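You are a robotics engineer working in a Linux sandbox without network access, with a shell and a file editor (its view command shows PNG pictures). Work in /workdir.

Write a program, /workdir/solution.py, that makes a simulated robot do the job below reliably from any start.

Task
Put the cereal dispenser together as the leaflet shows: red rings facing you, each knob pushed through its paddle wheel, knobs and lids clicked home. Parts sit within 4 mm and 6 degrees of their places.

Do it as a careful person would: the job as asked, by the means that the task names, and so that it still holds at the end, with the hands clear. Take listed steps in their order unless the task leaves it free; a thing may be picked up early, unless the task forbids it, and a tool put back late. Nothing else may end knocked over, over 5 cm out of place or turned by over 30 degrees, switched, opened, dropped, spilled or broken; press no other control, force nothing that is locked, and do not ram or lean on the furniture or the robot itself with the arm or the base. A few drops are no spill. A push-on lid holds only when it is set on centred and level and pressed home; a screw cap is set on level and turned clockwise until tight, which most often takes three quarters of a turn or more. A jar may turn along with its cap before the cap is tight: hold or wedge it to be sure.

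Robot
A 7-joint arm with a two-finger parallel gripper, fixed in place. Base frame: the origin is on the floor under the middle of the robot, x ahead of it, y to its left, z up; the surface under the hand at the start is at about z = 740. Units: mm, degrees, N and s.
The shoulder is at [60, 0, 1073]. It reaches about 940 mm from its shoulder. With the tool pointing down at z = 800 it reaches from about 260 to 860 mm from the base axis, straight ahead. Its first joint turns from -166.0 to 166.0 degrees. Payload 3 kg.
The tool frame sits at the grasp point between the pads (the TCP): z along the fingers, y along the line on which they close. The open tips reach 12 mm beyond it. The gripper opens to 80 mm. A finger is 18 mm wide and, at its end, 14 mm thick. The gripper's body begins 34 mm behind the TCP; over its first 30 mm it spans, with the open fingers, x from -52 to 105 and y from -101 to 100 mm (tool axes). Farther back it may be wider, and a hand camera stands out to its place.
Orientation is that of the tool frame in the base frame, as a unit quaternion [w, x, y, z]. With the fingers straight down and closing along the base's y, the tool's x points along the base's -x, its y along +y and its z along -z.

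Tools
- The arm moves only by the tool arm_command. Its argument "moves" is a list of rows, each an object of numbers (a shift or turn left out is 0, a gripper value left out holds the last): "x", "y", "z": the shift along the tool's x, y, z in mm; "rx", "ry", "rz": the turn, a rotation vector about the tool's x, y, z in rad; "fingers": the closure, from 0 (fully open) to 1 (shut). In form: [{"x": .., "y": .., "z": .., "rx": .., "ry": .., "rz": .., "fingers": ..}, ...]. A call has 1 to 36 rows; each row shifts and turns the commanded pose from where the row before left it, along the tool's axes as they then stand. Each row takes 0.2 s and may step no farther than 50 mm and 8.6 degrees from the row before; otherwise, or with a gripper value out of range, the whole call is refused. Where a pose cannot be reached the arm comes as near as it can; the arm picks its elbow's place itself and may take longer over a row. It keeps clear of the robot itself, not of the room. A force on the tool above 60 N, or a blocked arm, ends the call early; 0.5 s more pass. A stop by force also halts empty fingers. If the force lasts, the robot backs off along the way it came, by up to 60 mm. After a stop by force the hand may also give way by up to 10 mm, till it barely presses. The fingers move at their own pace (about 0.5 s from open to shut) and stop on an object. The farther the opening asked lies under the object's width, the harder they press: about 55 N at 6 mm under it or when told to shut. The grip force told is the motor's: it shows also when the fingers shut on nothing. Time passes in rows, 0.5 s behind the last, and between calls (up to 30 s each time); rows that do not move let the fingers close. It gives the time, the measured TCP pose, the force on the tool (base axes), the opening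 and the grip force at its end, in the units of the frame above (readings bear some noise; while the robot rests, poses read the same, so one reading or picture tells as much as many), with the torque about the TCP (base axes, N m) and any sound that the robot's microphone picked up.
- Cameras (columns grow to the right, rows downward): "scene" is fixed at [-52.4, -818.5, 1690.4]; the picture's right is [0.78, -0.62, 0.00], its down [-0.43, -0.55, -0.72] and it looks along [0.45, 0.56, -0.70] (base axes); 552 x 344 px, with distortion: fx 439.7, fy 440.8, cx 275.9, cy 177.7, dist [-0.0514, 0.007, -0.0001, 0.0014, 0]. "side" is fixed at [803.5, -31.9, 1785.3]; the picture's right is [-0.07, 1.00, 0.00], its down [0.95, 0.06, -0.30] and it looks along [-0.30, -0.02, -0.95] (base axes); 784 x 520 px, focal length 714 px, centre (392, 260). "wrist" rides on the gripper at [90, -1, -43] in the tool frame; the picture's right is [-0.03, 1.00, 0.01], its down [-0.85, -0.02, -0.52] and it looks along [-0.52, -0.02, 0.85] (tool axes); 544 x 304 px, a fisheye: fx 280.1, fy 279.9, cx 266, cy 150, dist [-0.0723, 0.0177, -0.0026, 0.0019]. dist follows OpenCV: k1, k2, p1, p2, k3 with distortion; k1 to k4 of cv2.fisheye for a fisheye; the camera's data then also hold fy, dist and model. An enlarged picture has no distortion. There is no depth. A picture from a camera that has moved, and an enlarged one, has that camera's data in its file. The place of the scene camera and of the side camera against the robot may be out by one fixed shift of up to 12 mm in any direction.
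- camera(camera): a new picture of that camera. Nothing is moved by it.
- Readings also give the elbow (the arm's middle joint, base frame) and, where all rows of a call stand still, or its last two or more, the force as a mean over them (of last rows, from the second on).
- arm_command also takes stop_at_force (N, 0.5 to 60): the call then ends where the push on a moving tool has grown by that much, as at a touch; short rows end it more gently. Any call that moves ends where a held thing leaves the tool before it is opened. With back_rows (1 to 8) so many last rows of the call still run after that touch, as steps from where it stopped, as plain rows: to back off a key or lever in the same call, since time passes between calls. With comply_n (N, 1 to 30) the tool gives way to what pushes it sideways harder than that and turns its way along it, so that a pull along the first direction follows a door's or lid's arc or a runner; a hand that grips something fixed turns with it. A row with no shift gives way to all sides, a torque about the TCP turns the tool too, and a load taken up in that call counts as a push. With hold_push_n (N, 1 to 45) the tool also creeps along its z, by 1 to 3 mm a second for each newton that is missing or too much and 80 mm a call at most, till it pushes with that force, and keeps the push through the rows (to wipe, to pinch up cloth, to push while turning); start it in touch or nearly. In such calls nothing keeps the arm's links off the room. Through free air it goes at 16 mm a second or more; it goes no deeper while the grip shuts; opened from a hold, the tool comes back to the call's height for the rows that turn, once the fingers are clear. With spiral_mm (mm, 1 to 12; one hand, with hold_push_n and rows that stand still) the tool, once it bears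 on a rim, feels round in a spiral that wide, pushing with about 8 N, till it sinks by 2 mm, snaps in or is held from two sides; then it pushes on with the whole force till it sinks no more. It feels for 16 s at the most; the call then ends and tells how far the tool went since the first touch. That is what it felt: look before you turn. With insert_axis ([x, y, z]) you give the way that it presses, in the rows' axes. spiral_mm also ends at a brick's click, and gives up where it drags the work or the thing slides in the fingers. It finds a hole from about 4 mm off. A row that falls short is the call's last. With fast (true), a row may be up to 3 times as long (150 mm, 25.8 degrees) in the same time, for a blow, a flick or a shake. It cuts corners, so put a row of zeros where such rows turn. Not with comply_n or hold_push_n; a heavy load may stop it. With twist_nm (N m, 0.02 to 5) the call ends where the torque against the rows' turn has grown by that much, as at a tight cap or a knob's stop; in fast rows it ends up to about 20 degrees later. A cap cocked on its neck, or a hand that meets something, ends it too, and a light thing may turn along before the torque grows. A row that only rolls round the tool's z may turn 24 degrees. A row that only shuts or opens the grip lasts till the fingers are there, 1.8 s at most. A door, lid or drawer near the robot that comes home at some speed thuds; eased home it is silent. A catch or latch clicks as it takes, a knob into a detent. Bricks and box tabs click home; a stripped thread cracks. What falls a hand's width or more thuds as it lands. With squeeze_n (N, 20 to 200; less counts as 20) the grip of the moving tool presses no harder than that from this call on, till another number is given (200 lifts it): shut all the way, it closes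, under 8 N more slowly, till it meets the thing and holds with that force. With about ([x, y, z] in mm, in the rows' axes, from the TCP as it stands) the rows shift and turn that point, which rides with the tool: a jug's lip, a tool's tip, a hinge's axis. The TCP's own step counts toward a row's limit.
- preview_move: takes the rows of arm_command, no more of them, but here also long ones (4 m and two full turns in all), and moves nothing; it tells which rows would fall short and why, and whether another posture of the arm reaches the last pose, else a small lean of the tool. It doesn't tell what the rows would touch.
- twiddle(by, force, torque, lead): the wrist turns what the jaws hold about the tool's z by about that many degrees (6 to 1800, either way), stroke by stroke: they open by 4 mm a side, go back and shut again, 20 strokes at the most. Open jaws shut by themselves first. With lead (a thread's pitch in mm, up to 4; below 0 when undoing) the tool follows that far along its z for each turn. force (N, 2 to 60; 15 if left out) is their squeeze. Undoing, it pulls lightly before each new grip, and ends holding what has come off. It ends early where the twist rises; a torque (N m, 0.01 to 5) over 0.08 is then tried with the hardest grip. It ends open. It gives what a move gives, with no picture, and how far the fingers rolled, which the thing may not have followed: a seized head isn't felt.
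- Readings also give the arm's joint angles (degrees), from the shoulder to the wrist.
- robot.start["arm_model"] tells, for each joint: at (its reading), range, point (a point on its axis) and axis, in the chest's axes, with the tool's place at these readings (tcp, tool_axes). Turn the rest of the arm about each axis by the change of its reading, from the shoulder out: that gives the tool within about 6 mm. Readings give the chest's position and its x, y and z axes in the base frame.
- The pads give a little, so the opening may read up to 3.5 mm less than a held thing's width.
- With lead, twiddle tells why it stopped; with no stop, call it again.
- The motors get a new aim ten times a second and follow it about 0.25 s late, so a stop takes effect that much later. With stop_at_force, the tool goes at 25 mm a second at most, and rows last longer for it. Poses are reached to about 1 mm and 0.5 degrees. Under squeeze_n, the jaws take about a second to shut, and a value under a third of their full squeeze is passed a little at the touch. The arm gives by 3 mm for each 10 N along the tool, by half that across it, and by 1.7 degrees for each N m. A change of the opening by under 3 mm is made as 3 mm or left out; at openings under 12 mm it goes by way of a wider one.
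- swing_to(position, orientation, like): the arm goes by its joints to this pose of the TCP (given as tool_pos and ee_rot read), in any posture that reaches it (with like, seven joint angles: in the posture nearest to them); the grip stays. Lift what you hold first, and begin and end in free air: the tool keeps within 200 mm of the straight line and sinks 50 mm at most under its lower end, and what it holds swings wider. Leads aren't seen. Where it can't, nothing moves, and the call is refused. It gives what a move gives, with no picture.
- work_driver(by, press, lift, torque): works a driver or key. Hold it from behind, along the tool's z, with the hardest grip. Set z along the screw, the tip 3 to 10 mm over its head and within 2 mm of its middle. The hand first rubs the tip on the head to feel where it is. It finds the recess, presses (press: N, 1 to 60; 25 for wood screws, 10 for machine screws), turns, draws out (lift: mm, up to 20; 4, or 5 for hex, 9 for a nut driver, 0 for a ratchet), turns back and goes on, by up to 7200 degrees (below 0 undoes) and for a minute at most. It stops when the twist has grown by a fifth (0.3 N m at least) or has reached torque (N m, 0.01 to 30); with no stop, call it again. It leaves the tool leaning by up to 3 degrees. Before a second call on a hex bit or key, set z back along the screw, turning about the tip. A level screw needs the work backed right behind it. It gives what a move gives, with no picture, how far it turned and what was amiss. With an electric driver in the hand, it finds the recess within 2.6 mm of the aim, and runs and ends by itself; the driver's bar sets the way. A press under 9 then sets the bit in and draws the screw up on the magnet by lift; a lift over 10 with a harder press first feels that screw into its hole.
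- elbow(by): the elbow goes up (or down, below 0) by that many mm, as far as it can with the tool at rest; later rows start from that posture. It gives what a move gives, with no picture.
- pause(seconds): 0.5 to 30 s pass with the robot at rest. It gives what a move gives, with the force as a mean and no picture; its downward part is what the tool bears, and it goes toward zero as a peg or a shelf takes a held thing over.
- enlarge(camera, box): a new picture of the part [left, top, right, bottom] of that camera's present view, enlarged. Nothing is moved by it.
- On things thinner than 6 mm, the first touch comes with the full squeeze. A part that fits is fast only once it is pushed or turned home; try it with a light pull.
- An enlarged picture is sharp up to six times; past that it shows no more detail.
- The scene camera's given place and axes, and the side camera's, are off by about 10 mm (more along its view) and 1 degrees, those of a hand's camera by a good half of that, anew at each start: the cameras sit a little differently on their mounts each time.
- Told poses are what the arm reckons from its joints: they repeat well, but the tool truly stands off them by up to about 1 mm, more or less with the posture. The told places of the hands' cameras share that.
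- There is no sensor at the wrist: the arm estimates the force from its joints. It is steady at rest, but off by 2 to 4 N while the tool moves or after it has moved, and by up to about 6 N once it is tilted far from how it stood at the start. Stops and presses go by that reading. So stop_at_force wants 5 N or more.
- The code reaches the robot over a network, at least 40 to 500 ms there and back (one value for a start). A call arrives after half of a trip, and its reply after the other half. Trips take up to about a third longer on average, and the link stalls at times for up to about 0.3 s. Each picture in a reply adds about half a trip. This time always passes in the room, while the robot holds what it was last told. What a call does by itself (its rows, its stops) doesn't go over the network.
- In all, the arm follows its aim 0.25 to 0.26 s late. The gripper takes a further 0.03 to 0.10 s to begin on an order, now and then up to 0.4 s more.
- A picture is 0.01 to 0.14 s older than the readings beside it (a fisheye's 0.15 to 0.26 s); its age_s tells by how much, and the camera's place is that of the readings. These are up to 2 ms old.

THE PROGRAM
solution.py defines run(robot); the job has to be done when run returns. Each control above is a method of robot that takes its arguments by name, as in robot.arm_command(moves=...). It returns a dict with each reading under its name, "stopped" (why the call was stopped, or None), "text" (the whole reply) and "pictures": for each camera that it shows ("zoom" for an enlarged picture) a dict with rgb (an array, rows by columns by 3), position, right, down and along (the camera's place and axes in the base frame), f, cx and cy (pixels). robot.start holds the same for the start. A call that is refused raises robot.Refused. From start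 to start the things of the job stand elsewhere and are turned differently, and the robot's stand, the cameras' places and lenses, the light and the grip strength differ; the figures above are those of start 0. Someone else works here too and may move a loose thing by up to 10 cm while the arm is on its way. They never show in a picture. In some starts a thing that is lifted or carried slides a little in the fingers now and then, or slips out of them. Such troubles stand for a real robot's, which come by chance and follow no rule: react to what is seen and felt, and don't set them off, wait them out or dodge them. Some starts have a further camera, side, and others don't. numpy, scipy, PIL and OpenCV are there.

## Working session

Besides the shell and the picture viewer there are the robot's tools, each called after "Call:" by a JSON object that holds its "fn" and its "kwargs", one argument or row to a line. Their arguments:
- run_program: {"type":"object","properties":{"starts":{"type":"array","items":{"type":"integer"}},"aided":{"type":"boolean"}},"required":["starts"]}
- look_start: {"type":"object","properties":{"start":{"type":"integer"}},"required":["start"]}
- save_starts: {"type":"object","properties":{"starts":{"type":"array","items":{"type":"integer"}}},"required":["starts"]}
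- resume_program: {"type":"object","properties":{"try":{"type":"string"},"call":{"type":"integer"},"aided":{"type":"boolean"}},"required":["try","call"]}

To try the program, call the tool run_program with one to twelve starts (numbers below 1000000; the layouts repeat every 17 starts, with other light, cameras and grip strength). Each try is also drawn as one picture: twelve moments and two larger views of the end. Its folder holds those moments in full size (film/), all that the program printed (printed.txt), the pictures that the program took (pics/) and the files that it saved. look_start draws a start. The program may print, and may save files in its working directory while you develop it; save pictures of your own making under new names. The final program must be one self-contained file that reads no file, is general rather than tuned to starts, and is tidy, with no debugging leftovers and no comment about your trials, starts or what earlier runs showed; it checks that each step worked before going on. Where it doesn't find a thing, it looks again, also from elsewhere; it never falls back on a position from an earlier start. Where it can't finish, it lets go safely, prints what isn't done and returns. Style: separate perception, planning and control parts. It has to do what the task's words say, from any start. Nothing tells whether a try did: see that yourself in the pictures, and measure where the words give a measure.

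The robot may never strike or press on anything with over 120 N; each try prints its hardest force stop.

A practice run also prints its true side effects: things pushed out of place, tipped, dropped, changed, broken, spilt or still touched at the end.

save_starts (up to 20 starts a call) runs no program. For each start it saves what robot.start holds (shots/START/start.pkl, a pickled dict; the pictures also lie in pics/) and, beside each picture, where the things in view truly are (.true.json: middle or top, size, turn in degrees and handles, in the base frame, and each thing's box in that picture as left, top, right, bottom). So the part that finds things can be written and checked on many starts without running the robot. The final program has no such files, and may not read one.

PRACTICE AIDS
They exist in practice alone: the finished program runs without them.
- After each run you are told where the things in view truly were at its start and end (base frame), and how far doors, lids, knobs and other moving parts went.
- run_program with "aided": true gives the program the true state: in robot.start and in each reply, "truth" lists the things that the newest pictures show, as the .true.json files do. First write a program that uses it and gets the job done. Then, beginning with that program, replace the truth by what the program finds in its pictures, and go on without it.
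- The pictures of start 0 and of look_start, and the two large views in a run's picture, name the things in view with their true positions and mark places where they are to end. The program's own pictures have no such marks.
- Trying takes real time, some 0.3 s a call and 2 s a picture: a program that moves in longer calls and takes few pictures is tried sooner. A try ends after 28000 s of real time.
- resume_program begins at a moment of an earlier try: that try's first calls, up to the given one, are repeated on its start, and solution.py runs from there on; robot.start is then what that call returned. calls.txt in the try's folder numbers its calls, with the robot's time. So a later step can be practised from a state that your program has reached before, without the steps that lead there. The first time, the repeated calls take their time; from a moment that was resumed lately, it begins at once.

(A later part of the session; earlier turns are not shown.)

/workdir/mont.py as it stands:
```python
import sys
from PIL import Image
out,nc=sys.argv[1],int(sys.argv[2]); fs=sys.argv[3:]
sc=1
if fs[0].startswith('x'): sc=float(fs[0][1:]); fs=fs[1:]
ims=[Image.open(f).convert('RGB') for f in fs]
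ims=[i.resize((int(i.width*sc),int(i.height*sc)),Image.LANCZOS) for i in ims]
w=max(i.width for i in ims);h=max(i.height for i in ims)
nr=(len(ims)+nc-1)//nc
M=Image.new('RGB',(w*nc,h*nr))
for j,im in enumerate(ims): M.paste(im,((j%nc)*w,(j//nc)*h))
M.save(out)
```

Call:
{"fn": "run_program", "kwargs": {
  "starts": [119,120,121,123,124,128,130,131,134,135]
}}

```text
start 119: the program ran to its end; ended at 1931 s after 1027 calls; force stops 0; side effects: none; picture: runs/040_start119/film.png
truly, at the start (base frame, mm): dispenser stand middle [599.0, -103.0, 798.0], turned -96.0 degrees; crumb tray middle [417.0, -48.0, 749.0], turned 81.0 degrees; chute middle [417.0, 179.0, 770.0], turned -95.0 degrees; paddle wheel middle [549.0, 245.0, 770.0], turned 87.0 degrees; clear hopper middle [658.0, 156.0, 808.0], turned -23.0 degrees; chute middle [461.0, 256.0, 770.0], turned -74.0 degrees; paddle wheel middle [544.0, 165.0, 770.0], turned 87.0 degrees; clear hopper middle [669.0, 302.0, 808.0], turned 43.0 degrees; wing knob middle [389.0, -242.0, 748.0], turned -118.0 degrees; square lid middle [595.0, -339.0, 757.0], turned -96.0 degrees; wing knob middle [317.0, -316.0, 748.0], turned -92.0 degrees; square lid middle [425.0, -343.0, 757.0], turned -105.0 degrees; wheel rest middle [547.0, 205.0, 746.0], turned -93.0 degrees
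truly, at the end (base frame, mm): dispenser stand middle [599.0, -103.0, 798.0], turned -96.0 degrees; crumb tray middle [589.0, -100.0, 765.0], turned 84.0 degrees; chute middle [596.0, -160.0, 865.0], turned -96.0 degrees; paddle wheel middle [608.0, -47.0, 882.0], turned 83.0 degrees; clear hopper middle [596.0, -159.0, 956.0], turned -6.0 degrees; chute middle [607.0, -47.0, 865.0], turned -97.0 degrees; paddle wheel middle [597.0, -160.0, 882.0], turned 84.0 degrees; clear hopper middle [606.0, -47.0, 956.0], turned -97.0 degrees; wing knob middle [589.0, -45.0, 882.0], turned -97.0 degrees; square lid middle [521.0, -280.0, 759.0], turned -101.0 degrees; wing knob middle [578.0, -158.0, 882.0], turned -96.0 degrees; square lid middle [606.0, -47.0, 1033.0], turned -7.0 degrees
Setback: the crumb tray is not where it was.
Setback: the chute is not where it was.
Setback: the lid slipped out of the fingers.
Setback: not found: lid.
Setback: not found: lid.
Not done: lid (right).

start 120: the program ran to its end; ended at 1012 s after 592 calls; force stops 0; side effects: none; picture: runs/040_start120/film.png
truly, at the start (base frame, mm): dispenser stand middle [699.0, 112.0, 799.0], turned -76.0 degrees; crumb tray middle [506.0, 79.0, 753.0], turned -94.0 degrees; chute middle [515.0, 244.0, 773.0], turned -113.0 degrees; paddle wheel middle [549.0, 393.0, 773.0], turned 86.0 degrees; clear hopper middle [896.0, 205.0, 808.0], turned -143.0 degrees; chute middle [463.0, 412.0, 773.0], turned -105.0 degrees; paddle wheel middle [545.0, 318.0, 773.0], turned 86.0 degrees; clear hopper middle [682.0, 434.0, 808.0], turned 83.0 degrees; wing knob middle [448.0, -68.0, 752.0], turned -92.0 degrees; square lid middle [689.0, -116.0, 761.0], turned 150.0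 degrees; wing knob middle [512.0, -130.0, 752.0], turned -99.0 degrees; square lid middle [577.0, -239.0, 761.0], turned -171.0 degrees; thumb nut middle [495.0, -336.0, 753.0], turned -91.0 degrees; thumb nut middle [369.0, -377.0, 753.0], turned -141.0 degrees; long roller middle [585.0, -436.0, 771.0], turned 81.0 degrees; axle keeper middle [407.0, -455.0, 761.0], turned -116.0 degrees
truly, at the end (base frame, mm): dispenser stand middle [700.0, 112.0, 799.0], turned -76.0 degrees; crumb tray middle [690.0, 108.0, 768.0], turned -76.0 degrees; chute middle [715.0, 61.0, 862.0], turned -76.0 degrees; paddle wheel middle [689.0, 163.0, 877.0], turned 104.0 degrees; clear hopper middle [715.0, 60.0, 947.0], turned -166.0 degrees; chute middle [689.0, 163.0, 862.0], turned -76.0 degrees; paddle wheel middle [716.0, 61.0, 877.0], turned -76.0 degrees; clear hopper middle [845.0, 292.0, 785.0], turned 104.0 degrees; wing knob middle [673.0, 159.0, 878.0], turned -76.0 degrees; square lid middle [689.0, -116.0, 761.0], turned 150.0 degrees; wing knob middle [698.0, 57.0, 878.0], turned -76.0 degrees; square lid middle [577.0, -239.0, 761.0], turned -171.0 degrees
Setback: the hopper slipped out of the fingers.
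Setback: the hopper cannot be reached.
Setback: the hopper cannot be reached.
Setback: the hopper cannot be reached.
Setback: the hopper cannot be reached.
Setback: the hopper cannot be reached.
Setback: the hopper cannot be reached.
Setback: the hopper cannot be reached.
Not done: hopper (left), lid (left), lid (right).

start 121: the program ran to its end; ended at 3427 s after 1895 calls; force stops 0; side effects: none; picture: runs/040_start121/film.png
truly, at the start (base frame, mm): dispenser stand middle [522.0, 242.0, 798.0], turned -83.0 degrees; crumb tray middle [356.0, 185.0, 746.0], turned -75.0 degrees; chute middle [314.0, 401.0, 768.0], turned -46.0 degrees; paddle wheel middle [410.0, 512.0, 768.0], turned 103.0 degrees; clear hopper middle [528.0, 498.0, 808.0], turned -2.0 degrees; chute middle [272.0, 537.0, 768.0], turned -119.0 degrees; paddle wheel middle [430.0, 429.0, 768.0], turned 103.0 degrees; clear hopper middle [555.0, 626.0, 808.0], turned 8.0 degrees; wing knob middle [412.0, 38.0, 744.0], turned -35.0 degrees; square lid middle [569.0, 31.0, 754.0], turned -91.0 degrees; wing knob middle [409.0, -62.0, 744.0], turned -85.0 degrees; square lid middle [524.0, -146.0, 754.0], turned -113.0 degrees; thumb nut middle [457.0, -266.0, 745.0], turned -49.0 degrees
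truly, at the end (base frame, mm): dispenser stand middle [522.0, 242.0, 798.0], turned -83.0 degrees; crumb tray middle [330.0, 235.0, 746.0], turned -75.0 degrees; chute middle [314.0, 401.0, 768.0], turned -46.0 degrees; paddle wheel middle [410.0, 512.0, 768.0], turned 103.0 degrees; clear hopper middle [528.0, 498.0, 808.0], turned -2.0 degrees; chute middle [272.0, 537.0, 768.0], turned -119.0 degrees; paddle wheel middle [430.0, 429.0, 768.0], turned 103.0 degrees; clear hopper middle [555.0, 626.0, 808.0], turned 8.0 degrees; wing knob middle [423.0, -1.0, 744.0], turned -113.0 degrees; square lid middle [569.0, 31.0, 754.0], turned -91.0 degrees; wing knob middle [409.0, -62.0, 744.0], turned -85.0 degrees; square lid middle [524.0, -146.0, 754.0], turned -113.0 degrees
Setback: the crumb tray is not where it was.
Setback: the crumb tray cannot be reached.
Setback: the crumb tray cannot be reached.
Setback: the crumb tray cannot be reached.
Setback: the crumb tray cannot be reached.
Setback: the crumb tray cannot be reached.
Setback: the crumb tray cannot be reached.
Not done: crumb tray, chute (right), chute (left), paddle wheel (right), paddle wheel (left), wing knob (left), wing knob (right), hopper (right), hopper (left), lid (left), lid (right).

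start 123: the program ran to its end; ended at 847 s after 523 calls; force stops 0; side effects: none; picture: runs/040_start123/film.png
truly, at the start (base frame, mm): dispenser stand middle [694.0, 72.0, 804.0], turned -75.0 degrees; crumb tray middle [513.0, 31.0, 757.0], turned -62.0 degrees; chute middle [426.0, 266.0, 778.0], turned -79.0 degrees; paddle wheel middle [567.0, 344.0, 778.0], turned 82.0 degrees; clear hopper middle [834.0, 345.0, 814.0], turned 40.0 degrees; chute middle [560.0, 453.0, 778.0], turned -36.0 degrees; paddle wheel middle [561.0, 267.0, 778.0], turned 82.0 degrees; clear hopper middle [697.0, 453.0, 814.0], turned -154.0 degrees; wing knob middle [489.0, -129.0, 756.0], turned -72.0 degrees; square lid middle [759.0, -235.0, 765.0], turned -62.0 degrees; wing knob middle [545.0, -262.0, 756.0], turned -95.0 degrees; square lid middle [602.0, -171.0, 765.0], turned -105.0 degrees; thumb nut middle [532.0, -409.0, 757.0], turned -89.0 degrees; thumb nut middle [598.0, -368.0, 757.0], turned -106.0 degrees; axle keeper middle [593.0, -464.0, 766.0], turned -131.0 degrees
truly, at the end (base frame, mm): dispenser stand middle [696.0, 73.0, 804.0], turned -75.0 degrees; crumb tray middle [686.0, 70.0, 773.0], turned -75.0 degrees; chute middle [712.0, 20.0, 871.0], turned -75.0 degrees; paddle wheel middle [713.0, 20.0, 887.0], turned -75.0 degrees; clear hopper middle [684.0, 126.0, 959.0], turned 15.0 degrees; chute middle [684.0, 126.0, 871.0], turned -75.0 degrees; paddle wheel middle [685.0, 126.0, 887.0], turned -75.0 degrees; clear hopper middle [713.0, 20.0, 959.0], turned 104.0 degrees; wing knob middle [667.0, 122.0, 887.0], turned -75.0 degrees; square lid middle [713.0, 20.0, 1034.0], turned 14.0 degrees; wing knob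 middle [695.0, 15.0, 887.0], turned -75.0 degrees; square lid middle [684.0, 126.0, 1034.0], turned -75.0 degrees
Setback: the hopper is not where it was.
The dispenser is put together.

start 124: the program ran to its end; ended at 1042 s after 582 calls; force stops 1, the hardest at 125 N; side effects: none; picture: runs/040_start124/film.png
truly, at the start (base frame, mm): dispenser stand middle [624.0, 184.0, 798.0], turned -90.0 degrees; crumb tray middle [369.0, 113.0, 747.0], turned -76.0 degrees; chute middle [304.0, 290.0, 769.0], turned -50.0 degrees; paddle wheel middle [408.0, 449.0, 769.0], turned 81.0 degrees; clear hopper middle [525.0, 412.0, 809.0], turned -94.0 degrees; chute middle [274.0, 451.0, 769.0], turned -58.0 degrees; paddle wheel middle [395.0, 366.0, 769.0], turned 81.0 degrees; clear hopper middle [648.0, 411.0, 809.0], turned 4.0 degrees; wing knob middle [374.0, -68.0, 746.0], turned -106.0 degrees; square lid middle [662.0, -55.0, 756.0], turned -162.0 degrees; wing knob middle [468.0, -211.0, 746.0], turned -79.0 degrees; square lid middle [623.0, -204.0, 756.0], turned -174.0 degrees; thumb nut middle [381.0, -323.0, 747.0], turned -85.0 degrees; thumb nut middle [483.0, -302.0, 747.0], turned -95.0 degrees
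truly, at the end (base frame, mm): dispenser stand middle [624.0, 184.0, 798.0], turned -90.0 degrees; crumb tray middle [613.0, 185.0, 764.0], turned 90.0 degrees; chute middle [627.0, 125.0, 869.0], turned -90.0 degrees; paddle wheel middle [629.0, 242.0, 886.0], turned 90.0 degrees; clear hopper middle [627.0, 126.0, 964.0], turned -90.0 degrees; chute middle [628.0, 243.0, 869.0], turned -90.0 degrees; paddle wheel middle [628.0, 126.0, 886.0], turned 90.0 degrees; clear hopper middle [629.0, 242.0, 964.0], turned -90.0 degrees; wing knob middle [608.0, 125.0, 887.0], turned -90.0 degrees; square lid middle [627.0, 126.0, 1045.0], turned -91.0 degrees; wing knob middle [609.0, 243.0, 887.0], turned -90.0 degrees; square lid middle [629.0, 242.0, 1045.0], turned -90.0 degrees
Setback: the wing knob is not where it was.
The dispenser is put together.

start 128: the program ran to its end; ended at 745 s after 476 calls; force stops 0; side effects: none; picture: runs/040_start128/film.png
truly, at the start (base frame, mm): dispenser stand middle [550.0, 95.0, 803.0], turned -78.0 degrees; crumb tray middle [375.0, 49.0, 758.0], turned -78.0 degrees; chute middle [339.0, 261.0, 777.0], turned -64.0 degrees; paddle wheel middle [433.0, 368.0, 778.0], turned 101.0 degrees; clear hopper middle [624.0, 310.0, 813.0], turned 162.0 degrees; chute middle [323.0, 428.0, 777.0], turned -83.0 degrees; paddle wheel middle [448.0, 295.0, 778.0], turned 101.0 degrees; clear hopper middle [552.0, 430.0, 813.0], turned 84.0 degrees; wing knob middle [414.0, -93.0, 757.0], turned -87.0 degrees; square lid middle [551.0, -104.0, 765.0], turned -21.0 degrees; wing knob middle [373.0, -164.0, 757.0], turned -82.0 degrees; square lid middle [442.0, -252.0, 765.0], turned 54.0 degrees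; wheel rest middle [440.0, 331.0, 756.0], turned -79.0 degrees
truly, at the end (base frame, mm): dispenser stand middle [550.0, 95.0, 803.0], turned -78.0 degrees; crumb tray middle [541.0, 92.0, 773.0], turned -78.0 degrees; chute middle [563.0, 43.0, 866.0], turned -79.0 degrees; paddle wheel middle [541.0, 146.0, 882.0], turned 102.0 degrees; clear hopper middle [541.0, 146.0, 951.0], turned 102.0 degrees; chute middle [541.0, 146.0, 866.0], turned -78.0 degrees; paddle wheel middle [564.0, 44.0, 882.0], turned 101.0 degrees; clear hopper middle [563.0, 43.0, 951.0], turned 12.0 degrees; wing knob middle [525.0, 142.0, 882.0], turned -78.0 degrees; square lid middle [563.0, 43.0, 1023.0], turned 12.0 degrees; wing knob middle [546.0, 40.0, 882.0], turned -79.0 degrees; square lid middle [541.0, 146.0, 1023.0], turned 102.0 degrees
The dispenser is put together.

start 130: the program ran to its end; ended at 836 s after 510 calls; force stops 0; side effects: none; picture: runs/040_start130/film.png
truly, at the start (base frame, mm): dispenser stand middle [654.0, -87.0, 791.0], turned -86.0 degrees; crumb tray middle [463.0, -18.0, 742.0], turned -104.0 degrees; chute middle [443.0, 167.0, 763.0], turned -98.0 degrees; paddle wheel middle [601.0, 260.0, 763.0], turned 66.0 degrees; clear hopper middle [777.0, 115.0, 801.0], turned 108.0 degrees; chute middle [504.0, 295.0, 763.0], turned -111.0 degrees; paddle wheel middle [568.0, 187.0, 763.0], turned 66.0 degrees; clear hopper middle [713.0, 281.0, 801.0], turned -100.0 degrees; wing knob middle [410.0, -167.0, 741.0], turned -64.0 degrees; square lid middle [626.0, -339.0, 750.0], turned 95.0 degrees; wing knob middle [494.0, -295.0, 741.0], turned -96.0 degrees; square lid middle [468.0, -388.0, 750.0], turned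 155.0 degrees; wheel rest middle [585.0, 224.0, 739.0], turned -114.0 degrees
truly, at the end (base frame, mm): dispenser stand middle [658.0, -87.0, 791.0], turned -86.0 degrees; crumb tray middle [647.0, -87.0, 758.0], turned -86.0 degrees; chute middle [665.0, -143.0, 859.0], turned -86.0 degrees; paddle wheel middle [657.0, -30.0, 876.0], turned 94.0 degrees; clear hopper middle [665.0, -143.0, 950.0], turned 94.0 degrees; chute middle [657.0, -30.0, 859.0], turned -86.0 degrees; paddle wheel middle [666.0, -143.0, 876.0], turned -86.0 degrees; clear hopper middle [657.0, -30.0, 950.0], turned -176.0 degrees; wing knob middle [638.0, -32.0, 876.0], turned -86.0 degrees; square lid middle [665.0, -143.0, 1028.0], turned -86.0 degrees; wing knob middle [647.0, -144.0, 876.0], turned -86.0 degrees; square lid middle [657.0, -30.0, 1028.0], turned -86.0 degrees
The dispenser is put together.

start 131: the program ran to its end; ended at 790 s after 542 calls; force stops 0; side effects: none; picture: runs/040_start131/film.png
truly, at the start (base frame, mm): dispenser stand middle [665.0, 16.0, 806.0], turned -83.0 degrees; crumb tray middle [488.0, 37.0, 759.0], turned -77.0 degrees; chute middle [409.0, 233.0, 779.0], turned -78.0 degrees; paddle wheel middle [515.0, 359.0, 779.0], turned -87.0 degrees; clear hopper middle [780.0, 222.0, 815.0], turned 30.0 degrees; chute middle [387.0, 397.0, 779.0], turned -97.0 degrees; paddle wheel middle [515.0, 282.0, 779.0], turned 89.0 degrees; clear hopper middle [695.0, 367.0, 815.0], turned 156.0 degrees; wing knob middle [446.0, -146.0, 758.0], turned -89.0 degrees; square lid middle [614.0, -189.0, 766.0], turned 47.0 degrees; wing knob middle [428.0, -233.0, 758.0], turned -102.0 degrees; square lid middle [422.0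, -346.0, 766.0], turned 171.0 degrees; thumb nut middle [442.0, -436.0, 758.0], turned -121.0 degrees; thumb nut middle [507.0, -483.0, 758.0], turned -99.0 degrees; axle keeper middle [477.0, -528.0, 766.0], turned -134.0 degrees; long roller middle [588.0, -488.0, 775.0], turned 125.0 degrees
truly, at the end (base frame, mm): dispenser stand middle [667.0, 16.0, 806.0], turned -83.0 degrees; crumb tray middle [657.0, 13.0, 774.0], turned -83.0 degrees; chute middle [677.0, -38.0, 871.0], turned -83.0 degrees; paddle wheel middle [678.0, -37.0, 887.0], turned 97.0 degrees; clear hopper middle [677.0, -38.0, 959.0], turned 8.0 degrees; chute middle [662.0, 70.0, 871.0], turned -83.0 degrees; paddle wheel middle [663.0, 71.0, 887.0], turned -83.0 degrees; clear hopper middle [661.0, 71.0, 959.0], turned 97.0 degrees; wing knob middle [645.0, 68.0, 888.0], turned -83.0 degrees; square lid middle [677.0, -38.0, 1034.0], turned 98.0 degrees; wing knob middle [660.0, -40.0, 888.0], turned -83.0 degrees; square lid middle [661.0, 71.0, 1034.0], turned -83.0 degrees
Setback: the lid slipped out of the fingers.
Setback: the lid slipped out of the fingers.
The dispenser is put together.

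start 134: the program ran to its end; ended at 944 s after 635 calls; force stops 0; side effects: none; picture: runs/040_start134/film.png
truly, at the start (base frame, mm): dispenser stand middle [521.0, 123.0, 803.0], turned 99.0 degrees; crumb tray middle [364.0, 135.0, 758.0], turned -85.0 degrees; chute middle [352.0, 370.0, 778.0], turned -66.0 degrees; paddle wheel middle [452.0, 414.0, 778.0], turned -101.0 degrees; clear hopper middle [559.0, 398.0, 812.0], turned -69.0 degrees; chute middle [343.0, 496.0, 778.0], turned -54.0 degrees; paddle wheel middle [437.0, 341.0, 778.0], turned 75.0 degrees; clear hopper middle [501.0, 535.0, 812.0], turned 89.0 degrees; wing knob middle [340.0, -6.0, 757.0], turned -71.0 degrees; square lid middle [545.0, -144.0, 765.0], turned -49.0 degrees; wing knob middle [393.0, -105.0, 757.0], turned -108.0 degrees; square lid middle [387.0, -227.0, 765.0], turned -130.0 degrees; leaflet middle [799.0, -68.0, 891.0], turned -88.0 degrees; wheel rest middle [444.0, 377.0, 756.0], turned -101.0 degrees
truly, at the end (base frame, mm): dispenser stand middle [594.0, 162.0, 803.0], turned -81.0 degrees; crumb tray middle [584.0, 160.0, 773.0], turned 99.0 degrees; chute middle [605.0, 111.0, 866.0], turned -81.0 degrees; paddle wheel middle [589.0, 214.0, 882.0], turned -81.0 degrees; clear hopper middle [605.0, 111.0, 950.0], turned -81.0 degrees; chute middle [588.0, 214.0, 866.0], turned -81.0 degrees; paddle wheel middle [606.0, 111.0, 882.0], turned 99.0 degrees; clear hopper middle [588.0, 213.0, 950.0], turned 9.0 degrees; wing knob middle [588.0, 108.0, 882.0], turned -81.0 degrees; square lid middle [588.0, 213.0, 1022.0], turned 9.0 degrees; wing knob middle [571.0, 211.0, 882.0], turned -81.0 degrees; square lid middle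 [605.0, 111.0, 1022.0], turned -80.0 degrees
Setback: the stand is not where it was.
The dispenser is put together.

start 135: the program ran to its end; ended at 890 s after 475 calls; force stops 0; side effects: none; picture: runs/040_start135/film.png
truly, at the start (base frame, mm): dispenser stand middle [562.0, -120.0, 802.0], turned -98.0 degrees; crumb tray middle [391.0, -66.0, 750.0], turned -91.0 degrees; chute middle [360.0, 114.0, 773.0], turned -103.0 degrees; paddle wheel middle [520.0, 216.0, 773.0], turned -125.0 degrees; clear hopper middle [655.0, 152.0, 813.0], turned -97.0 degrees; chute middle [381.0, 244.0, 773.0], turned -91.0 degrees; paddle wheel middle [469.0, 146.0, 773.0], turned -125.0 degrees; clear hopper middle [704.0, 284.0, 813.0], turned -23.0 degrees; wing knob middle [368.0, -232.0, 749.0], turned -102.0 degrees; square lid middle [563.0, -384.0, 758.0], turned 169.0 degrees; wing knob middle [406.0, -310.0, 749.0], turned -90.0 degrees; square lid middle [359.0, -407.0, 758.0], turned -94.0 degrees; thumb nut middle [320.0, -516.0, 749.0], turned -56.0 degrees; thumb nut middle [395.0, -518.0, 749.0], turned -121.0 degrees; long roller middle [469.0, -597.0, 768.0], turned 82.0 degrees
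truly, at the end (base frame, mm): dispenser stand middle [563.0, -120.0, 802.0], turned -98.0 degrees; crumb tray middle [551.0, -120.0, 767.0], turned -98.0 degrees; chute middle [574.0, -61.0, 875.0], turned -98.0 degrees; paddle wheel middle [575.0, -61.0, 893.0], turned -98.0 degrees; clear hopper middle [557.0, -179.0, 973.0], turned -97.0 degrees; chute middle [557.0, -180.0, 875.0], turned -98.0 degrees; paddle wheel middle [556.0, -180.0, 893.0], turned 82.0 degrees; clear hopper middle [575.0, -61.0, 973.0], turned -98.0 degrees; wing knob middle [555.0, -58.0, 894.0], turned -98.0 degrees; square lid middle [557.0, -179.0, 1056.0], turned 173.0 degrees; wing knob middle [537.0, -177.0, 894.0], turned -98.0 degrees; square lid middle [575.0, -61.0, 1056.0], turned -8.0 degrees
The dispenser is put together.
```

```bash
cd /workdir && cp -r src old/src_040; grep -n 'stopped' runs/040_start124/log.txt | grep -v 'changed by as much' | cut -c1-230 | head; grep -n '^==\|^!!' runs/040_start124/log.txt | cut -c1-110 | head -20; grep -n 'stopped' runs/040_start124/log.txt | cut -c1-130 | head -20
```

```text
257:  331 t568 fetch/pick arm_c  [347.7, -60.3, 751.4] F [1.5, -1.6, 1.8] w 43.7  stopped in row 1: the force on the tool passed its limit at 125 N (the read
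69:== crumb tray 0
117:== chute -1
145:== chute 1
176:== paddle wheel -1
211:== paddle wheel 1
248:== wing knob 1
265:!! SETBACK bring/sight the wing knob is not where it was
305:== wing knob 1
332:== wing knob -1
359:== hopper -1
387:== hopper 1
415:== lid 1
447:== lid -1
83:  136 t241 fetch/put_down arm_c stop8 [395.6, 7.3, 760.0] F [2.1, -1.5, 0.5] w 2.8  stopped in row 13: the force on the tool ch
105:  164 t299 fit_tray/set_in arm_c stop12 comp3 [523.3, 80.7, 774.8] F [0.4, -1.5, 1.8] w 2.8  stopped in row 13: the force on t
111:  170 t311 install/fit_tray arm_c stop7 [543.1, 184.4, 773.0] F [-1.0, -0.3, 0.1] w 80.0 q3=-20 stopped in row 18: the force o
169:  234 t413 lower/set_in arm_c stop12 comp3 [627.6, 242.8, 890.5] F [0.4, -1.3, 0.1] w 58.9  stopped in row 11: the force on th
257:  331 t568 fetch/pick arm_c  [347.7, -60.3, 751.4] F [1.5, -1.6, 1.8] w 43.7  stopped in row 1: the force on the tool passed i
272:  345 t594 empty_hand/put_down arm_c stop8 [348.7, -59.9, 750.3] F [0.7, -1.6, 0.0] w 53.3  stopped in row 12: the force on th
326:  415 t733 install/fit_knob arm_c stop6 [580.2, 243.3, 896.4] F [-0.1, -2.3, -0.2] w 43.7  heard: snap | stopped in row 33: th
352:  443 t783 install/fit_knob arm_c stop6 [579.5, 126.2, 893.0] F [0.5, -2.8, 0.6] w 43.7  heard: snap | stopped in row 33: the 
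438:  537 t957 fit_lid/press_home arm_c stop12 [630.0, 242.0, 1057.9] F [1.5, -0.5, 1.1] w 23.2  stopped in row 5: the force on th
470:  571 t1022 fit_lid/press_home arm_c stop14 [627.4, 128.0, 1058.8] F [0.8, -0.7, 2.0] w 23.2  stopped in row 5: the force on t
471:  572 t1024 fit_lid/press_home arm_c stop33 [628.5, 128.2, 1058.6] F [2.7, -1.6, 2.1] w 23.2  stopped in row 9: the force on t
```

```bash
cd /workdir && sed -n '248,273p' runs/040_start124/log.txt | cut -c1-175; echo; sed -n '332,346p' runs/040_start124/log.txt | cut -c1-140; grep -n 'wing knob sup' runs/040_start124/log.txt | cut -c1-110 | head -4; python3 mont.py /tmp/m.png 3 x0.8 $(sed -n '248,265p' runs/040_start124/log.txt | grep -o '^    o[0-9]* wing' | tr -dc '0-9\n' | head -3 | xargs printf 'runs/040_start124/o%03d.jpg ')
```

```text
== wing knob 1
  320 t547 fetch/pick arm_c  [627.7, 243.4, 1006.2] F [0.3, -1.7, 0.1] w 80.0  
  321 t551 travel/swing swing  [391.9, -67.5, 896.5] F [2.1, -1.5, 0.0] w 80.0  
  322 t554 hover/travel arm_c stop12 [392.0, -67.5, 836.4] F [1.1, -1.3, 2.0] w 80.0  
    o64 wing knob sup 0.78 [-0.   0.1 -0.3  0.   0.   0.1] at [345.6 -59.2 747.3] -15.7
  326 t558 fetch/pick arm_c  [391.9, -67.5, 836.5] F [1.0, -1.2, 2.0] w 54.9  
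  327 t561 pick/creep arm_c stop8 [347.8, -60.4, 791.3] F [1.6, -1.1, -0.5] w 54.9  
    o65 wing knob sup 0.75 [ 0.  -0.3 -0.1  0.   0.  -0.1] at [345.5 -59.5 747.1] -15.8
  330 t567 fetch/pick arm_c stop8 [348.2, -60.4, 750.4] F [0.4, -2.0, -1.1] w 54.9  
  331 t568 fetch/pick arm_c  [347.7, -60.3, 751.4] F [1.5, -1.6, 1.8] w 43.7  stopped in row 1: the force on the tool passed its limit at 125 N (the read
  332 t570 pick/back_off arm_c  [347.4, -60.1, 795.4] F [2.0, -2.6, -0.9] w 53.3  
  333 t572 bring/travel arm_c  [372.2, -64.8, 886.2] F [0.8, -0.3, -0.3] w 53.3  
  334 t573 bring/travel arm_c  [372.0, -64.9, 915.9] F [2.1, -2.6, -0.1] w 53.3  
  335 t576 travel/swing swing  [580.9, 313.1, 945.9] F [1.7, -2.0, 0.0] w 53.3  
    o66 chute sup 0.73 [ 0.2  0.2 -0.1  0.   0.  -0.1] at [627.9 243.  838.7] -0.1
    o67 wing knob* sup 0.14 [0.9 0.1 0.9 0.2 0.  0.5] at [579.1 312.9 941.9] -0.7
    o68 wing knob* sup 0.19 [-1.7 -1.2 11.2  0.4 -9.4 -0.7] at [576.  314.2 932.1] 0.5
!! SETBACK bring/sight the wing knob is not where it was
  339 t580 empty_hand/back_off arm_c  [580.4, 312.8, 991.3] F [0.7, -1.5, -1.1] w 53.3  
  340 t583 travel/swing swing  [371.9, -64.8, 871.0] F [1.6, -2.3, 0.1] w 53.3 q3=-52 
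  341 t586 hover/travel arm_c stop12 [371.9, -64.3, 811.0] F [0.8, -0.7, 1.3] w 53.3 q3=-55 
    o69 wing knob* sup 0.16 [-0.9 -0.4 -1.3 -0.1 -0.  -0.3] at [368.7 -62.9 808.8] -15.4
    o70 wing knob* sup 0.24 [-3.6 -0.6 24.3 -0.5 -5.8 -1.3] at [365.9 -61.8 783.5] -14.4
  344 t591 put_down/creep arm_c stop8 [348.5, -60.3, 780.0] F [1.0, -2.1, 1.2] w 53.3  
  345 t594 empty_hand/put_down arm_c stop8 [348.7, -59.9, 750.3] F [0.7, -1.6, 0.0] w 53.3  stopped in row 12: the force on the tool changed by as much as was asked; t
  346 t596 put_down/release arm_c  [349.0, -59.9, 750.4] F [1.5, -2.3, 0.1] w 53.3  

== wing knob -1
  421 t740 fetch/pick arm_c  [577.5, 243.2, 981.0] F [0.6, -2.2, -0.5] w 79.7  
  422 t743 travel/swing swing  [391.6, -67.5, 835.3] F [2.0, -1.0, 0.0] w 79.7  
    o91 wing knob sup 0.75 [-0.8 -0.1  0.7  0.   0.   0.1] at [345.2 -59.2 747. ] -15.7
  426 t746 fetch/pick arm_c  [392.0, -67.3, 835.4] F [2.1, -1.0, 0.1] w 54.6  
  427 t750 pick/creep arm_c stop8 [346.5, -60.6, 791.4] F [1.9, -1.4, 0.8] w 54.6  
    o92 wing knob sup 0.76 [-0.1 -0.1  0.2  0.   0.  -0.1] at [345.1 -59.3 747.3] -15.8
  430 t755 fetch/pick arm_c stop8 [347.6, -60.3, 752.3] F [2.1, -1.9, 0.5] w 54.6  
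  431 t757 fetch/pick arm_c  [347.5, -60.3, 752.4] F [2.1, -1.7, 0.5] w 43.7  
  432 t759 pick/back_off arm_c  [346.9, -60.1, 796.9] F [1.3, -0.7, -0.3] w 43.7  
  433 t760 bring/travel arm_c  [371.9, -64.3, 887.4] F [0.6, -1.2, -1.0] w 43.7 q3=-21 
  434 t764 travel/swing swing  [580.1, 195.4, 947.7] F [1.5, -2.7, 0.0] w 43.7  
    o93 chute sup 0.69 [ 0.2 -0.3 -0.4  0.   0.  -0.2] at [627.4 125.7 838.4] -0.3
    o94 wing knob* sup 0.78 [ 0.1 -0.1 -0.1 -0.   0.  -0. ] at [577.4 195.2 942.5] -0.3
    o95 wing knob* sup 0.78 [ 0.1 -0.1 -0.1 -0.   0.1 -0.1] at [577.4 195.2 942.6] -0.3
63:    o19 wing knob sup 0.61 [-0. -0.  0.  0.  0.  0.] at [345.6 -59.3 747.6] -15.8
67:    o21 wing knob sup 0.66 [ 0.  0.  0.  0.  0. -0.] at [ 438.1 -216.   747.2] 10.7
252:    o64 wing knob sup 0.78 [-0.   0.1 -0.3  0.   0.   0.1] at [345.6 -59.2 747.3] -15.7
255:    o65 wing knob sup 0.75 [ 0.  -0.3 -0.1  0.   0.  -0.1] at [345.5 -59.5 747.1] -15.8
```

View /tmp/m.png

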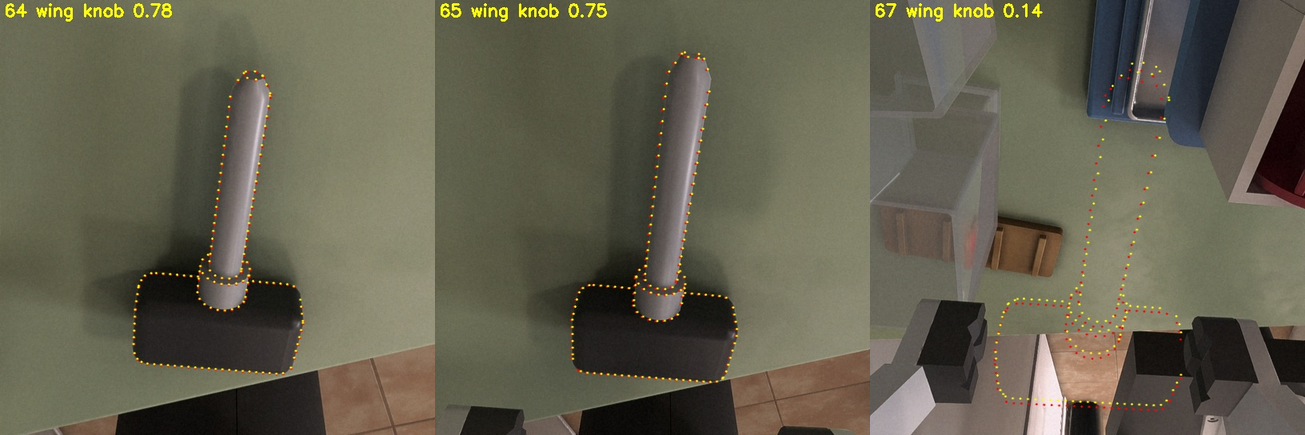

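```bash
cd /workdir && wc -l src/*.py && cat src/c_parts.py
```

```text
   93 src/a_geometry.py
  101 src/b_shape.py
  247 src/c_parts.py
   89 src/d_picture.py
   85 src/e_fit.py
  113 src/f_search.py
  182 src/g_vision.py
   74 src/h_kinematics.py
  251 src/i_planner.py
   83 src/k_arm.py
  214 src/l_handler.py
  272 src/m_job.py
 1804 total
# ======================================================================================================
# The parts, at the kit's nominal size. In each part's frame z is up and x points to the dispenser's back.
# ======================================================================================================

ALONG_X = turn("y", 90)
RING = shift(-28, 0, 47) @ turn("y", -90)
BRIGHT, DARK, PALE, RED, BLUE = (0.33, 0.33, 0.33), (-0.33, -0.33, -0.33), (0, -2.2, 3), (1, -1, 0), (-1, 0, 1)


def stand_shape():
    shape = Shape().loft(pillow(77.5, 125, 0, 16, 5.5)).loft(slab(50, 96, 103, 115, 8.3), shift(18.6))
    shape.loft(slab(10, 44.5, 16, 103, 2.5), shift(56.5), creases=False)
    for side in (-1, 1):
        shape.loft(pillow(55, 4, 14, 25, 2), shift(-10.5, side * 105.5))
        shape.mark(oblong(18.45, 18.45, 115), shift(2.55, side * 56))
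    return shape


def tray_shape():
    """Its walls mirror the table, so only the rim counts."""
    shape = Shape().loft(slab(55, 100, 0, 17.5, 4.5)).without_edges()
    return shape.mark(oblong(54.6, 99.6, 17.5, 4)).mark(oblong(52.8, 97.8, 17.5, 2))


def chute_shape():
    shape = Shape().loft(squares((28, 20), (28, 60))).mark(oblong(23.9, 23.9, 60))
    return shape.loft(squares((16, 0), (18, 2), (18, 20)), creases=False)


def wheel_shape():
    """Its paddles stand at any angle, so only the end discs count."""
    shape = Shape().loft(circles((21, -20), (21, 20)), ALONG_X).without_edges()
    for end in (ALONG_X, inv(ALONG_X)):
        shape.loft(circles((22.45, 20), (22.45, 23)), end).mark(circle(6.4, 23), end)
    return shape


def knob_shape():
    shaft = circles((6, 10.7), (6, 19.1), (3.95, 19.1), (3.95, 65.9), (1.9, 69.5))
    return Shape().loft(pillow(10.75, 20.75, -7.8, 7.8, 3.75)).loft(shaft, ALONG_X)


def hopper_shape():
    profile = squares((32.2, 0), (32.2, 7.5), (26.5, 7.5), (26.5, 38.5), (42.8, 58), (42.8, 135.4))
    return Shape().loft(profile, creases=False)


def lid_shape():
    plate = [oblong(half, half, z, 2) for half, z in ((44, 8), (44, 11.8), (41.9, 14))]
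    shape = Shape().loft(plate, creases=False).loft(squares((37, 0), (39.5, 2.5), (39.5, 8)), creases=False)
    return shape.loft(circles((11.2, 14), (11.2, 32), (10.6, 33.4), (9.2, 34)), creases=False)


def finger_shape():
    """The pad and the tip of the finger on the tool's +y side, with the gripping face at y = 0."""
    return Shape().loft(slab(8, 5, -5.8, 9.5), shift(-0.2, 4.9))


def finger_places(opening):
    return [turn("z", yaw) @ shift(y=opening / 2) for yaw in (0, 180)]


@dataclass(eq=False)
class Lie:
    """A way in which a part rests, and how it then looks from above."""
    place: np.ndarray  # the part's pose in a level frame on the table
    symmetry: int  # it looks the same after this turn about the vertical
    plan_height: float = 0  # the height over the table at which it shows its plan; a clear part shows none
    plan: list = ()  # rectangles: middle along x, half sizes, and 1, or -1 for the opposite tint
    steady: bool = True  # whether it can be put on the bare table that way


@dataclass(eq=False)
class Kind:
    name: str
    count: int
    shape: Shape
    boxes: list  # lowest and highest corner of each box that the part fills
    spins: list  # the turns after which its shape is the same
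    tint: tuple  # weights of red, green and blue in which it stands out from the table; None for a mirror
    lies: list  # first the one in which it is laid out, then those into which it may fall
    clear: float = 0.45  # the least support of a fit that is believed
    host: "Kind" = None  # what it is fitted to
    seat: tuple = (0, 0, 0)  # its origin in the host's frame, on the left side

    def __post_init__(self):
        self.bulk = np.concatenate([lattice(low, high, 20) for low, high in self.boxes])


def spins(about_z=360, about_x=360):
    return [turn("x", roll) @ turn("z", yaw) for roll in range(0, 360, about_x) for yaw in range(0, 360, about_z)]


ON_SIDE, UPSIDE_DOWN = turn("y", 90), turn("y", 180)
STAND = Kind("stand", 1, stand_shape(),
             [((-78, -125, 0), (78, 125, 16)), ((46, -45, 16), (67, 45, 103)), ((-32, -96, 103), (69, 96, 115)),
              ((-66, -110, 16), (45, -101, 25)), ((-66, 101, 16), (45, 110, 25))],
             spins(), BLUE, [Lie(shift(), 360, 9, [(0, 77, 124, 1)])], clear=0.25)
TRAY = Kind("crumb tray", 1, tray_shape(), [((-55, -100, 0), (55, 100, 18))],
            spins(180), None, [Lie(shift(), 180, 16, [(0, 54, 99, 1)])], clear=0.25, host=STAND, seat=(-10, 0, 16))
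CHUTE = Kind("chute", 2, chute_shape(), [((-28, -28, 20), (28, 28, 60)), ((-18, -18, 0), (18, 18, 20))],
             spins(90), BRIGHT,
             [Lie(shift(), 90, 60, [(0, 28.5, 28.5, 1), (0, 23.5, 23.5, -1)]),
              Lie(shift(-35, 0, 14.8) @ turn("y", 61), 360, 48, [(0, 31, 28, 1), (17, 12, 24, -1)], steady=False),
              Lie(shift(-40, 0, 28) @ ON_SIDE, 360, 50, [(0, 20, 28, 1), (-30, 10, 18, 1)]),
              Lie(shift(z=60) @ UPSIDE_DOWN, 90, 40, [(0, 28.5, 28.5, 1)])],
             host=STAND, seat=(2.55, 56, 95))
WHEEL = Kind("paddle wheel", 2, wheel_shape(), [((-23, -22, -15), (23, 22, 15)), ((-23, -15, -22), (23, 15, 22))],
             spins(180, 30), RED,
             [Lie(shift(z=30), 180, 33, [(0, 24, 23, 1)], steady=False),
              Lie(shift(z=22.45), 180, 25, [(0, 24, 23, 1)], steady=False),
              Lie(shift(z=23) @ ON_SIDE, 90, 38, [(0, 22, 22, 1)])],
             host=CHUTE, seat=(0, 0, 47))
KNOB = Kind("wing knob", 2, knob_shape(), [((-11, -21, -8), (11, 21, 8)), ((11, -5, -5), (70, 5, 5))],
            spins(about_x=180), DARK, [Lie(shift(z=7.8), 360, 8, [(0, 11.5, 21.5, 1), (41, 29, 4, -1)])],
            host=CHUTE, seat=(-47.1, 0, 47))
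HOPPER = Kind("hopper", 2, hopper_shape(), [((-43, -43, 45), (43, 43, 135)), ((-32, -32, 0), (32, 32, 45))],
              spins(90), PALE,
              [Lie(shift(), 90), Lie(shift(-96, 0, 42.8) @ ON_SIDE, 360), Lie(shift(z=135.4) @ UPSIDE_DOWN, 90)],
              clear=0.35, host=CHUTE, seat=(0, 0, 52.5))
LID = Kind("lid", 2, lid_shape(), [((-44, -44, 0), (44, 44, 14)), ((-11, -11, 14), (11, 11, 34))],
           spins(90), DARK, [Lie(shift(), 90, 10, [(0, 44, 44, 1)])], host=HOPPER, seat=(0, 0, 127.4))
KINDS = (STAND, TRAY, CHUTE, WHEEL, KNOB, HOPPER, LID)  # in the leaflet's order

FINGER = finger_shape()
FINGER_BULK = Shape().loft([oblong(half_x, half_y, z) + (0, y, 0) for half_x, half_y, y, z in
                            ((12, 12, 16, -40), (11, 11, 16, -22), (10, 8.5, 8, -6), (10, 8, 7.5, 11))])


@dataclass(eq=False)
class Part:
    kind: Kind
    pose: np.ndarray
    side: int = None  # once it belongs to the dispenser: 1 on the left, -1 on the right, 0 in the middle


class Scene:
    """What is known of the work: the table's height, the kit's size and where its parts are."""

    def __init__(self):
        self.table = 740.0
        self.scale = 1.0
        self.parts = []
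        self.wall = shift(y=2000)  # a frame on the table's left end, with y pointing into the wall there
        self.spread = np.zeros((1, 3))  # the lines that bound the robot and the kit as it was laid out
        self.spots = np.zeros((0, 3))  # places on the bare table where parts have lain
        self.held = None
        self.in_hand = None  # the held part's pose in the tool's frame

    def sized(self, matrix):
        return matrix @ np.diag([self.scale] * 3 + [1])

    def bulk(self, kind, place):
        return carry(self.sized(place), kind.bulk)

    def of_kind(self, kind, sides=(None, -1, 0, 1)):
        return [part for part in self.parts if part.kind is kind and part.side in sides]

    def middle(self, part):
        return self.bulk(part.kind, part.pose).mean(0)

    def top(self, part):
        return self.bulk(part.kind, part.pose)[:, 2].max()

    def lie_of(self, part):
        """The lie that the part is nearest to, and the level frame of that lie."""
        frames = [(lie, part.pose @ spin @ inv(pose(self.scale * lie.place[:3, 3], lie.place[:3, :3])))
                  for lie, spin in product(part.kind.lies, part.kind.spins)]
        return min(frames, key=lambda entry: round(lean(entry[1])))

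    def laid(self, lie, spot, yaw):
        """The pose of a part that lies at the spot, on the table or on the stand's foot."""
        low = np.array([[*spot[:2], self.table + 8]])
        on_foot = any(self.distance_to(stand, low)[0] == 0 for stand in self.of_kind(STAND))
        floor = upright((*spot[:2], self.table + 17 * self.scale * on_foot), yaw)
        return floor @ pose(self.scale * lie.place[:3, 3], lie.place[:3, :3])

    def let_fall(self, part):
        """Lowers the part onto what is under it."""
        points = self.bulk(part.kind, part.pose)
        falls = np.linspace(0, points[:, 2].min() - self.table, 100)
        fall = next((fall for fall in falls if self.distance(points - fall * UP, part).min() == 0), falls[-1])
        part.pose = shift(z=-fall) @ part.pose

    def may_hold(self, kind, points):
        """Where a missing part of that kind can be: near the kit, and not in a loose part or in its like."""
        flat = np.reshape(points, (-1, 3))
        free = [self.distance_to(part, flat) > 8 for part in self.parts
                if part.side is None or part.kind is kind and kind.count > 1]
        return np.all([self.overhang(flat) < 150, self.wall_gap(flat) > 0, *free], axis=0).reshape(points.shape[:-1])

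    def missing(self):
        return [kind for kind in KINDS if len(self.of_kind(kind)) < kind.count]

    def host(self, kind, side):
        return self.of_kind(kind.host, (0, side))[0]

    def seat(self, kind, side):
        return self.host(kind, side).pose @ pose(self.scale * np.multiply(kind.seat, (1, side, 1)))

    def group(self, part):
        """The parts that move as one with it: the stand takes along what is fitted to it."""
        return [other for other in self.parts if other.side is not None] if part.kind is STAND else [part]

    def move(self, part, place):
        change = place @ inv(part.pose)
        for member in self.group(part):
            member.pose = change @ member.pose

    def wall_gap(self, points):
        return -carry(inv(self.wall), points)[..., 1]

    def note_layout(self):
        for part in self.parts:
            stands_on_table = lean(part.pose) < 1 and part.pose[2, 3] < self.table + 11
            if stands_on_table and part.side is None and part.kind is not WHEEL:
                for spot in carry(part.pose, [(0, y, 0) for y in ((-55, 0, 55) if part.kind is TRAY else (0,))]):
                    if np.all(norm(self.spots - spot, axis=1) > 30):
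                        self.spots = np.r_[self.spots, [spot]]
        self.bound([circle(150, 0), self.spots, *(self.bulk(part.kind, part.pose) for part in self.parts)])

    def bound(self, clouds):
        self.spread = ConvexHull(np.concatenate(clouds)[:, :2]).equations

    def overhang(self, points):
        """How far the points reach out beyond the kit, to where the leaflet and other things stand."""
        return (points[:, :2] @ self.spread[:, :2].T + self.spread[:, 2]).max(1)

    def in_the_way(self, part, camera):
        """The shapes that may hide the part from the camera, each with its pose in the camera's frame."""
        eye, middle = camera[:3, 3], self.middle(part)
        line = np.linspace(eye, middle, 12)
        reach = self.scale * np.ptp(part.kind.bulk, axis=0).max()
        return [(other.kind.shape, self.sized(inv(camera) @ other.pose)) for other in self.parts
                if other is not part and self.distance_to(other, line).min() < reach]

    def distance_to(self, part, points):
        local = carry(inv(part.pose), points)
        boxes = self.scale * np.array(part.kind.boxes)
        return np.min([norm(local - np.clip(local, low, high), axis=1) for low, high in boxes], axis=0)

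    def distance(self, points, but=None):
        """Each point's distance from the nearest part."""
        distances = [self.distance_to(part, points) for part in self.parts if part is not but]
        return np.min([np.full(len(points), np.inf), *distances], axis=0)
```

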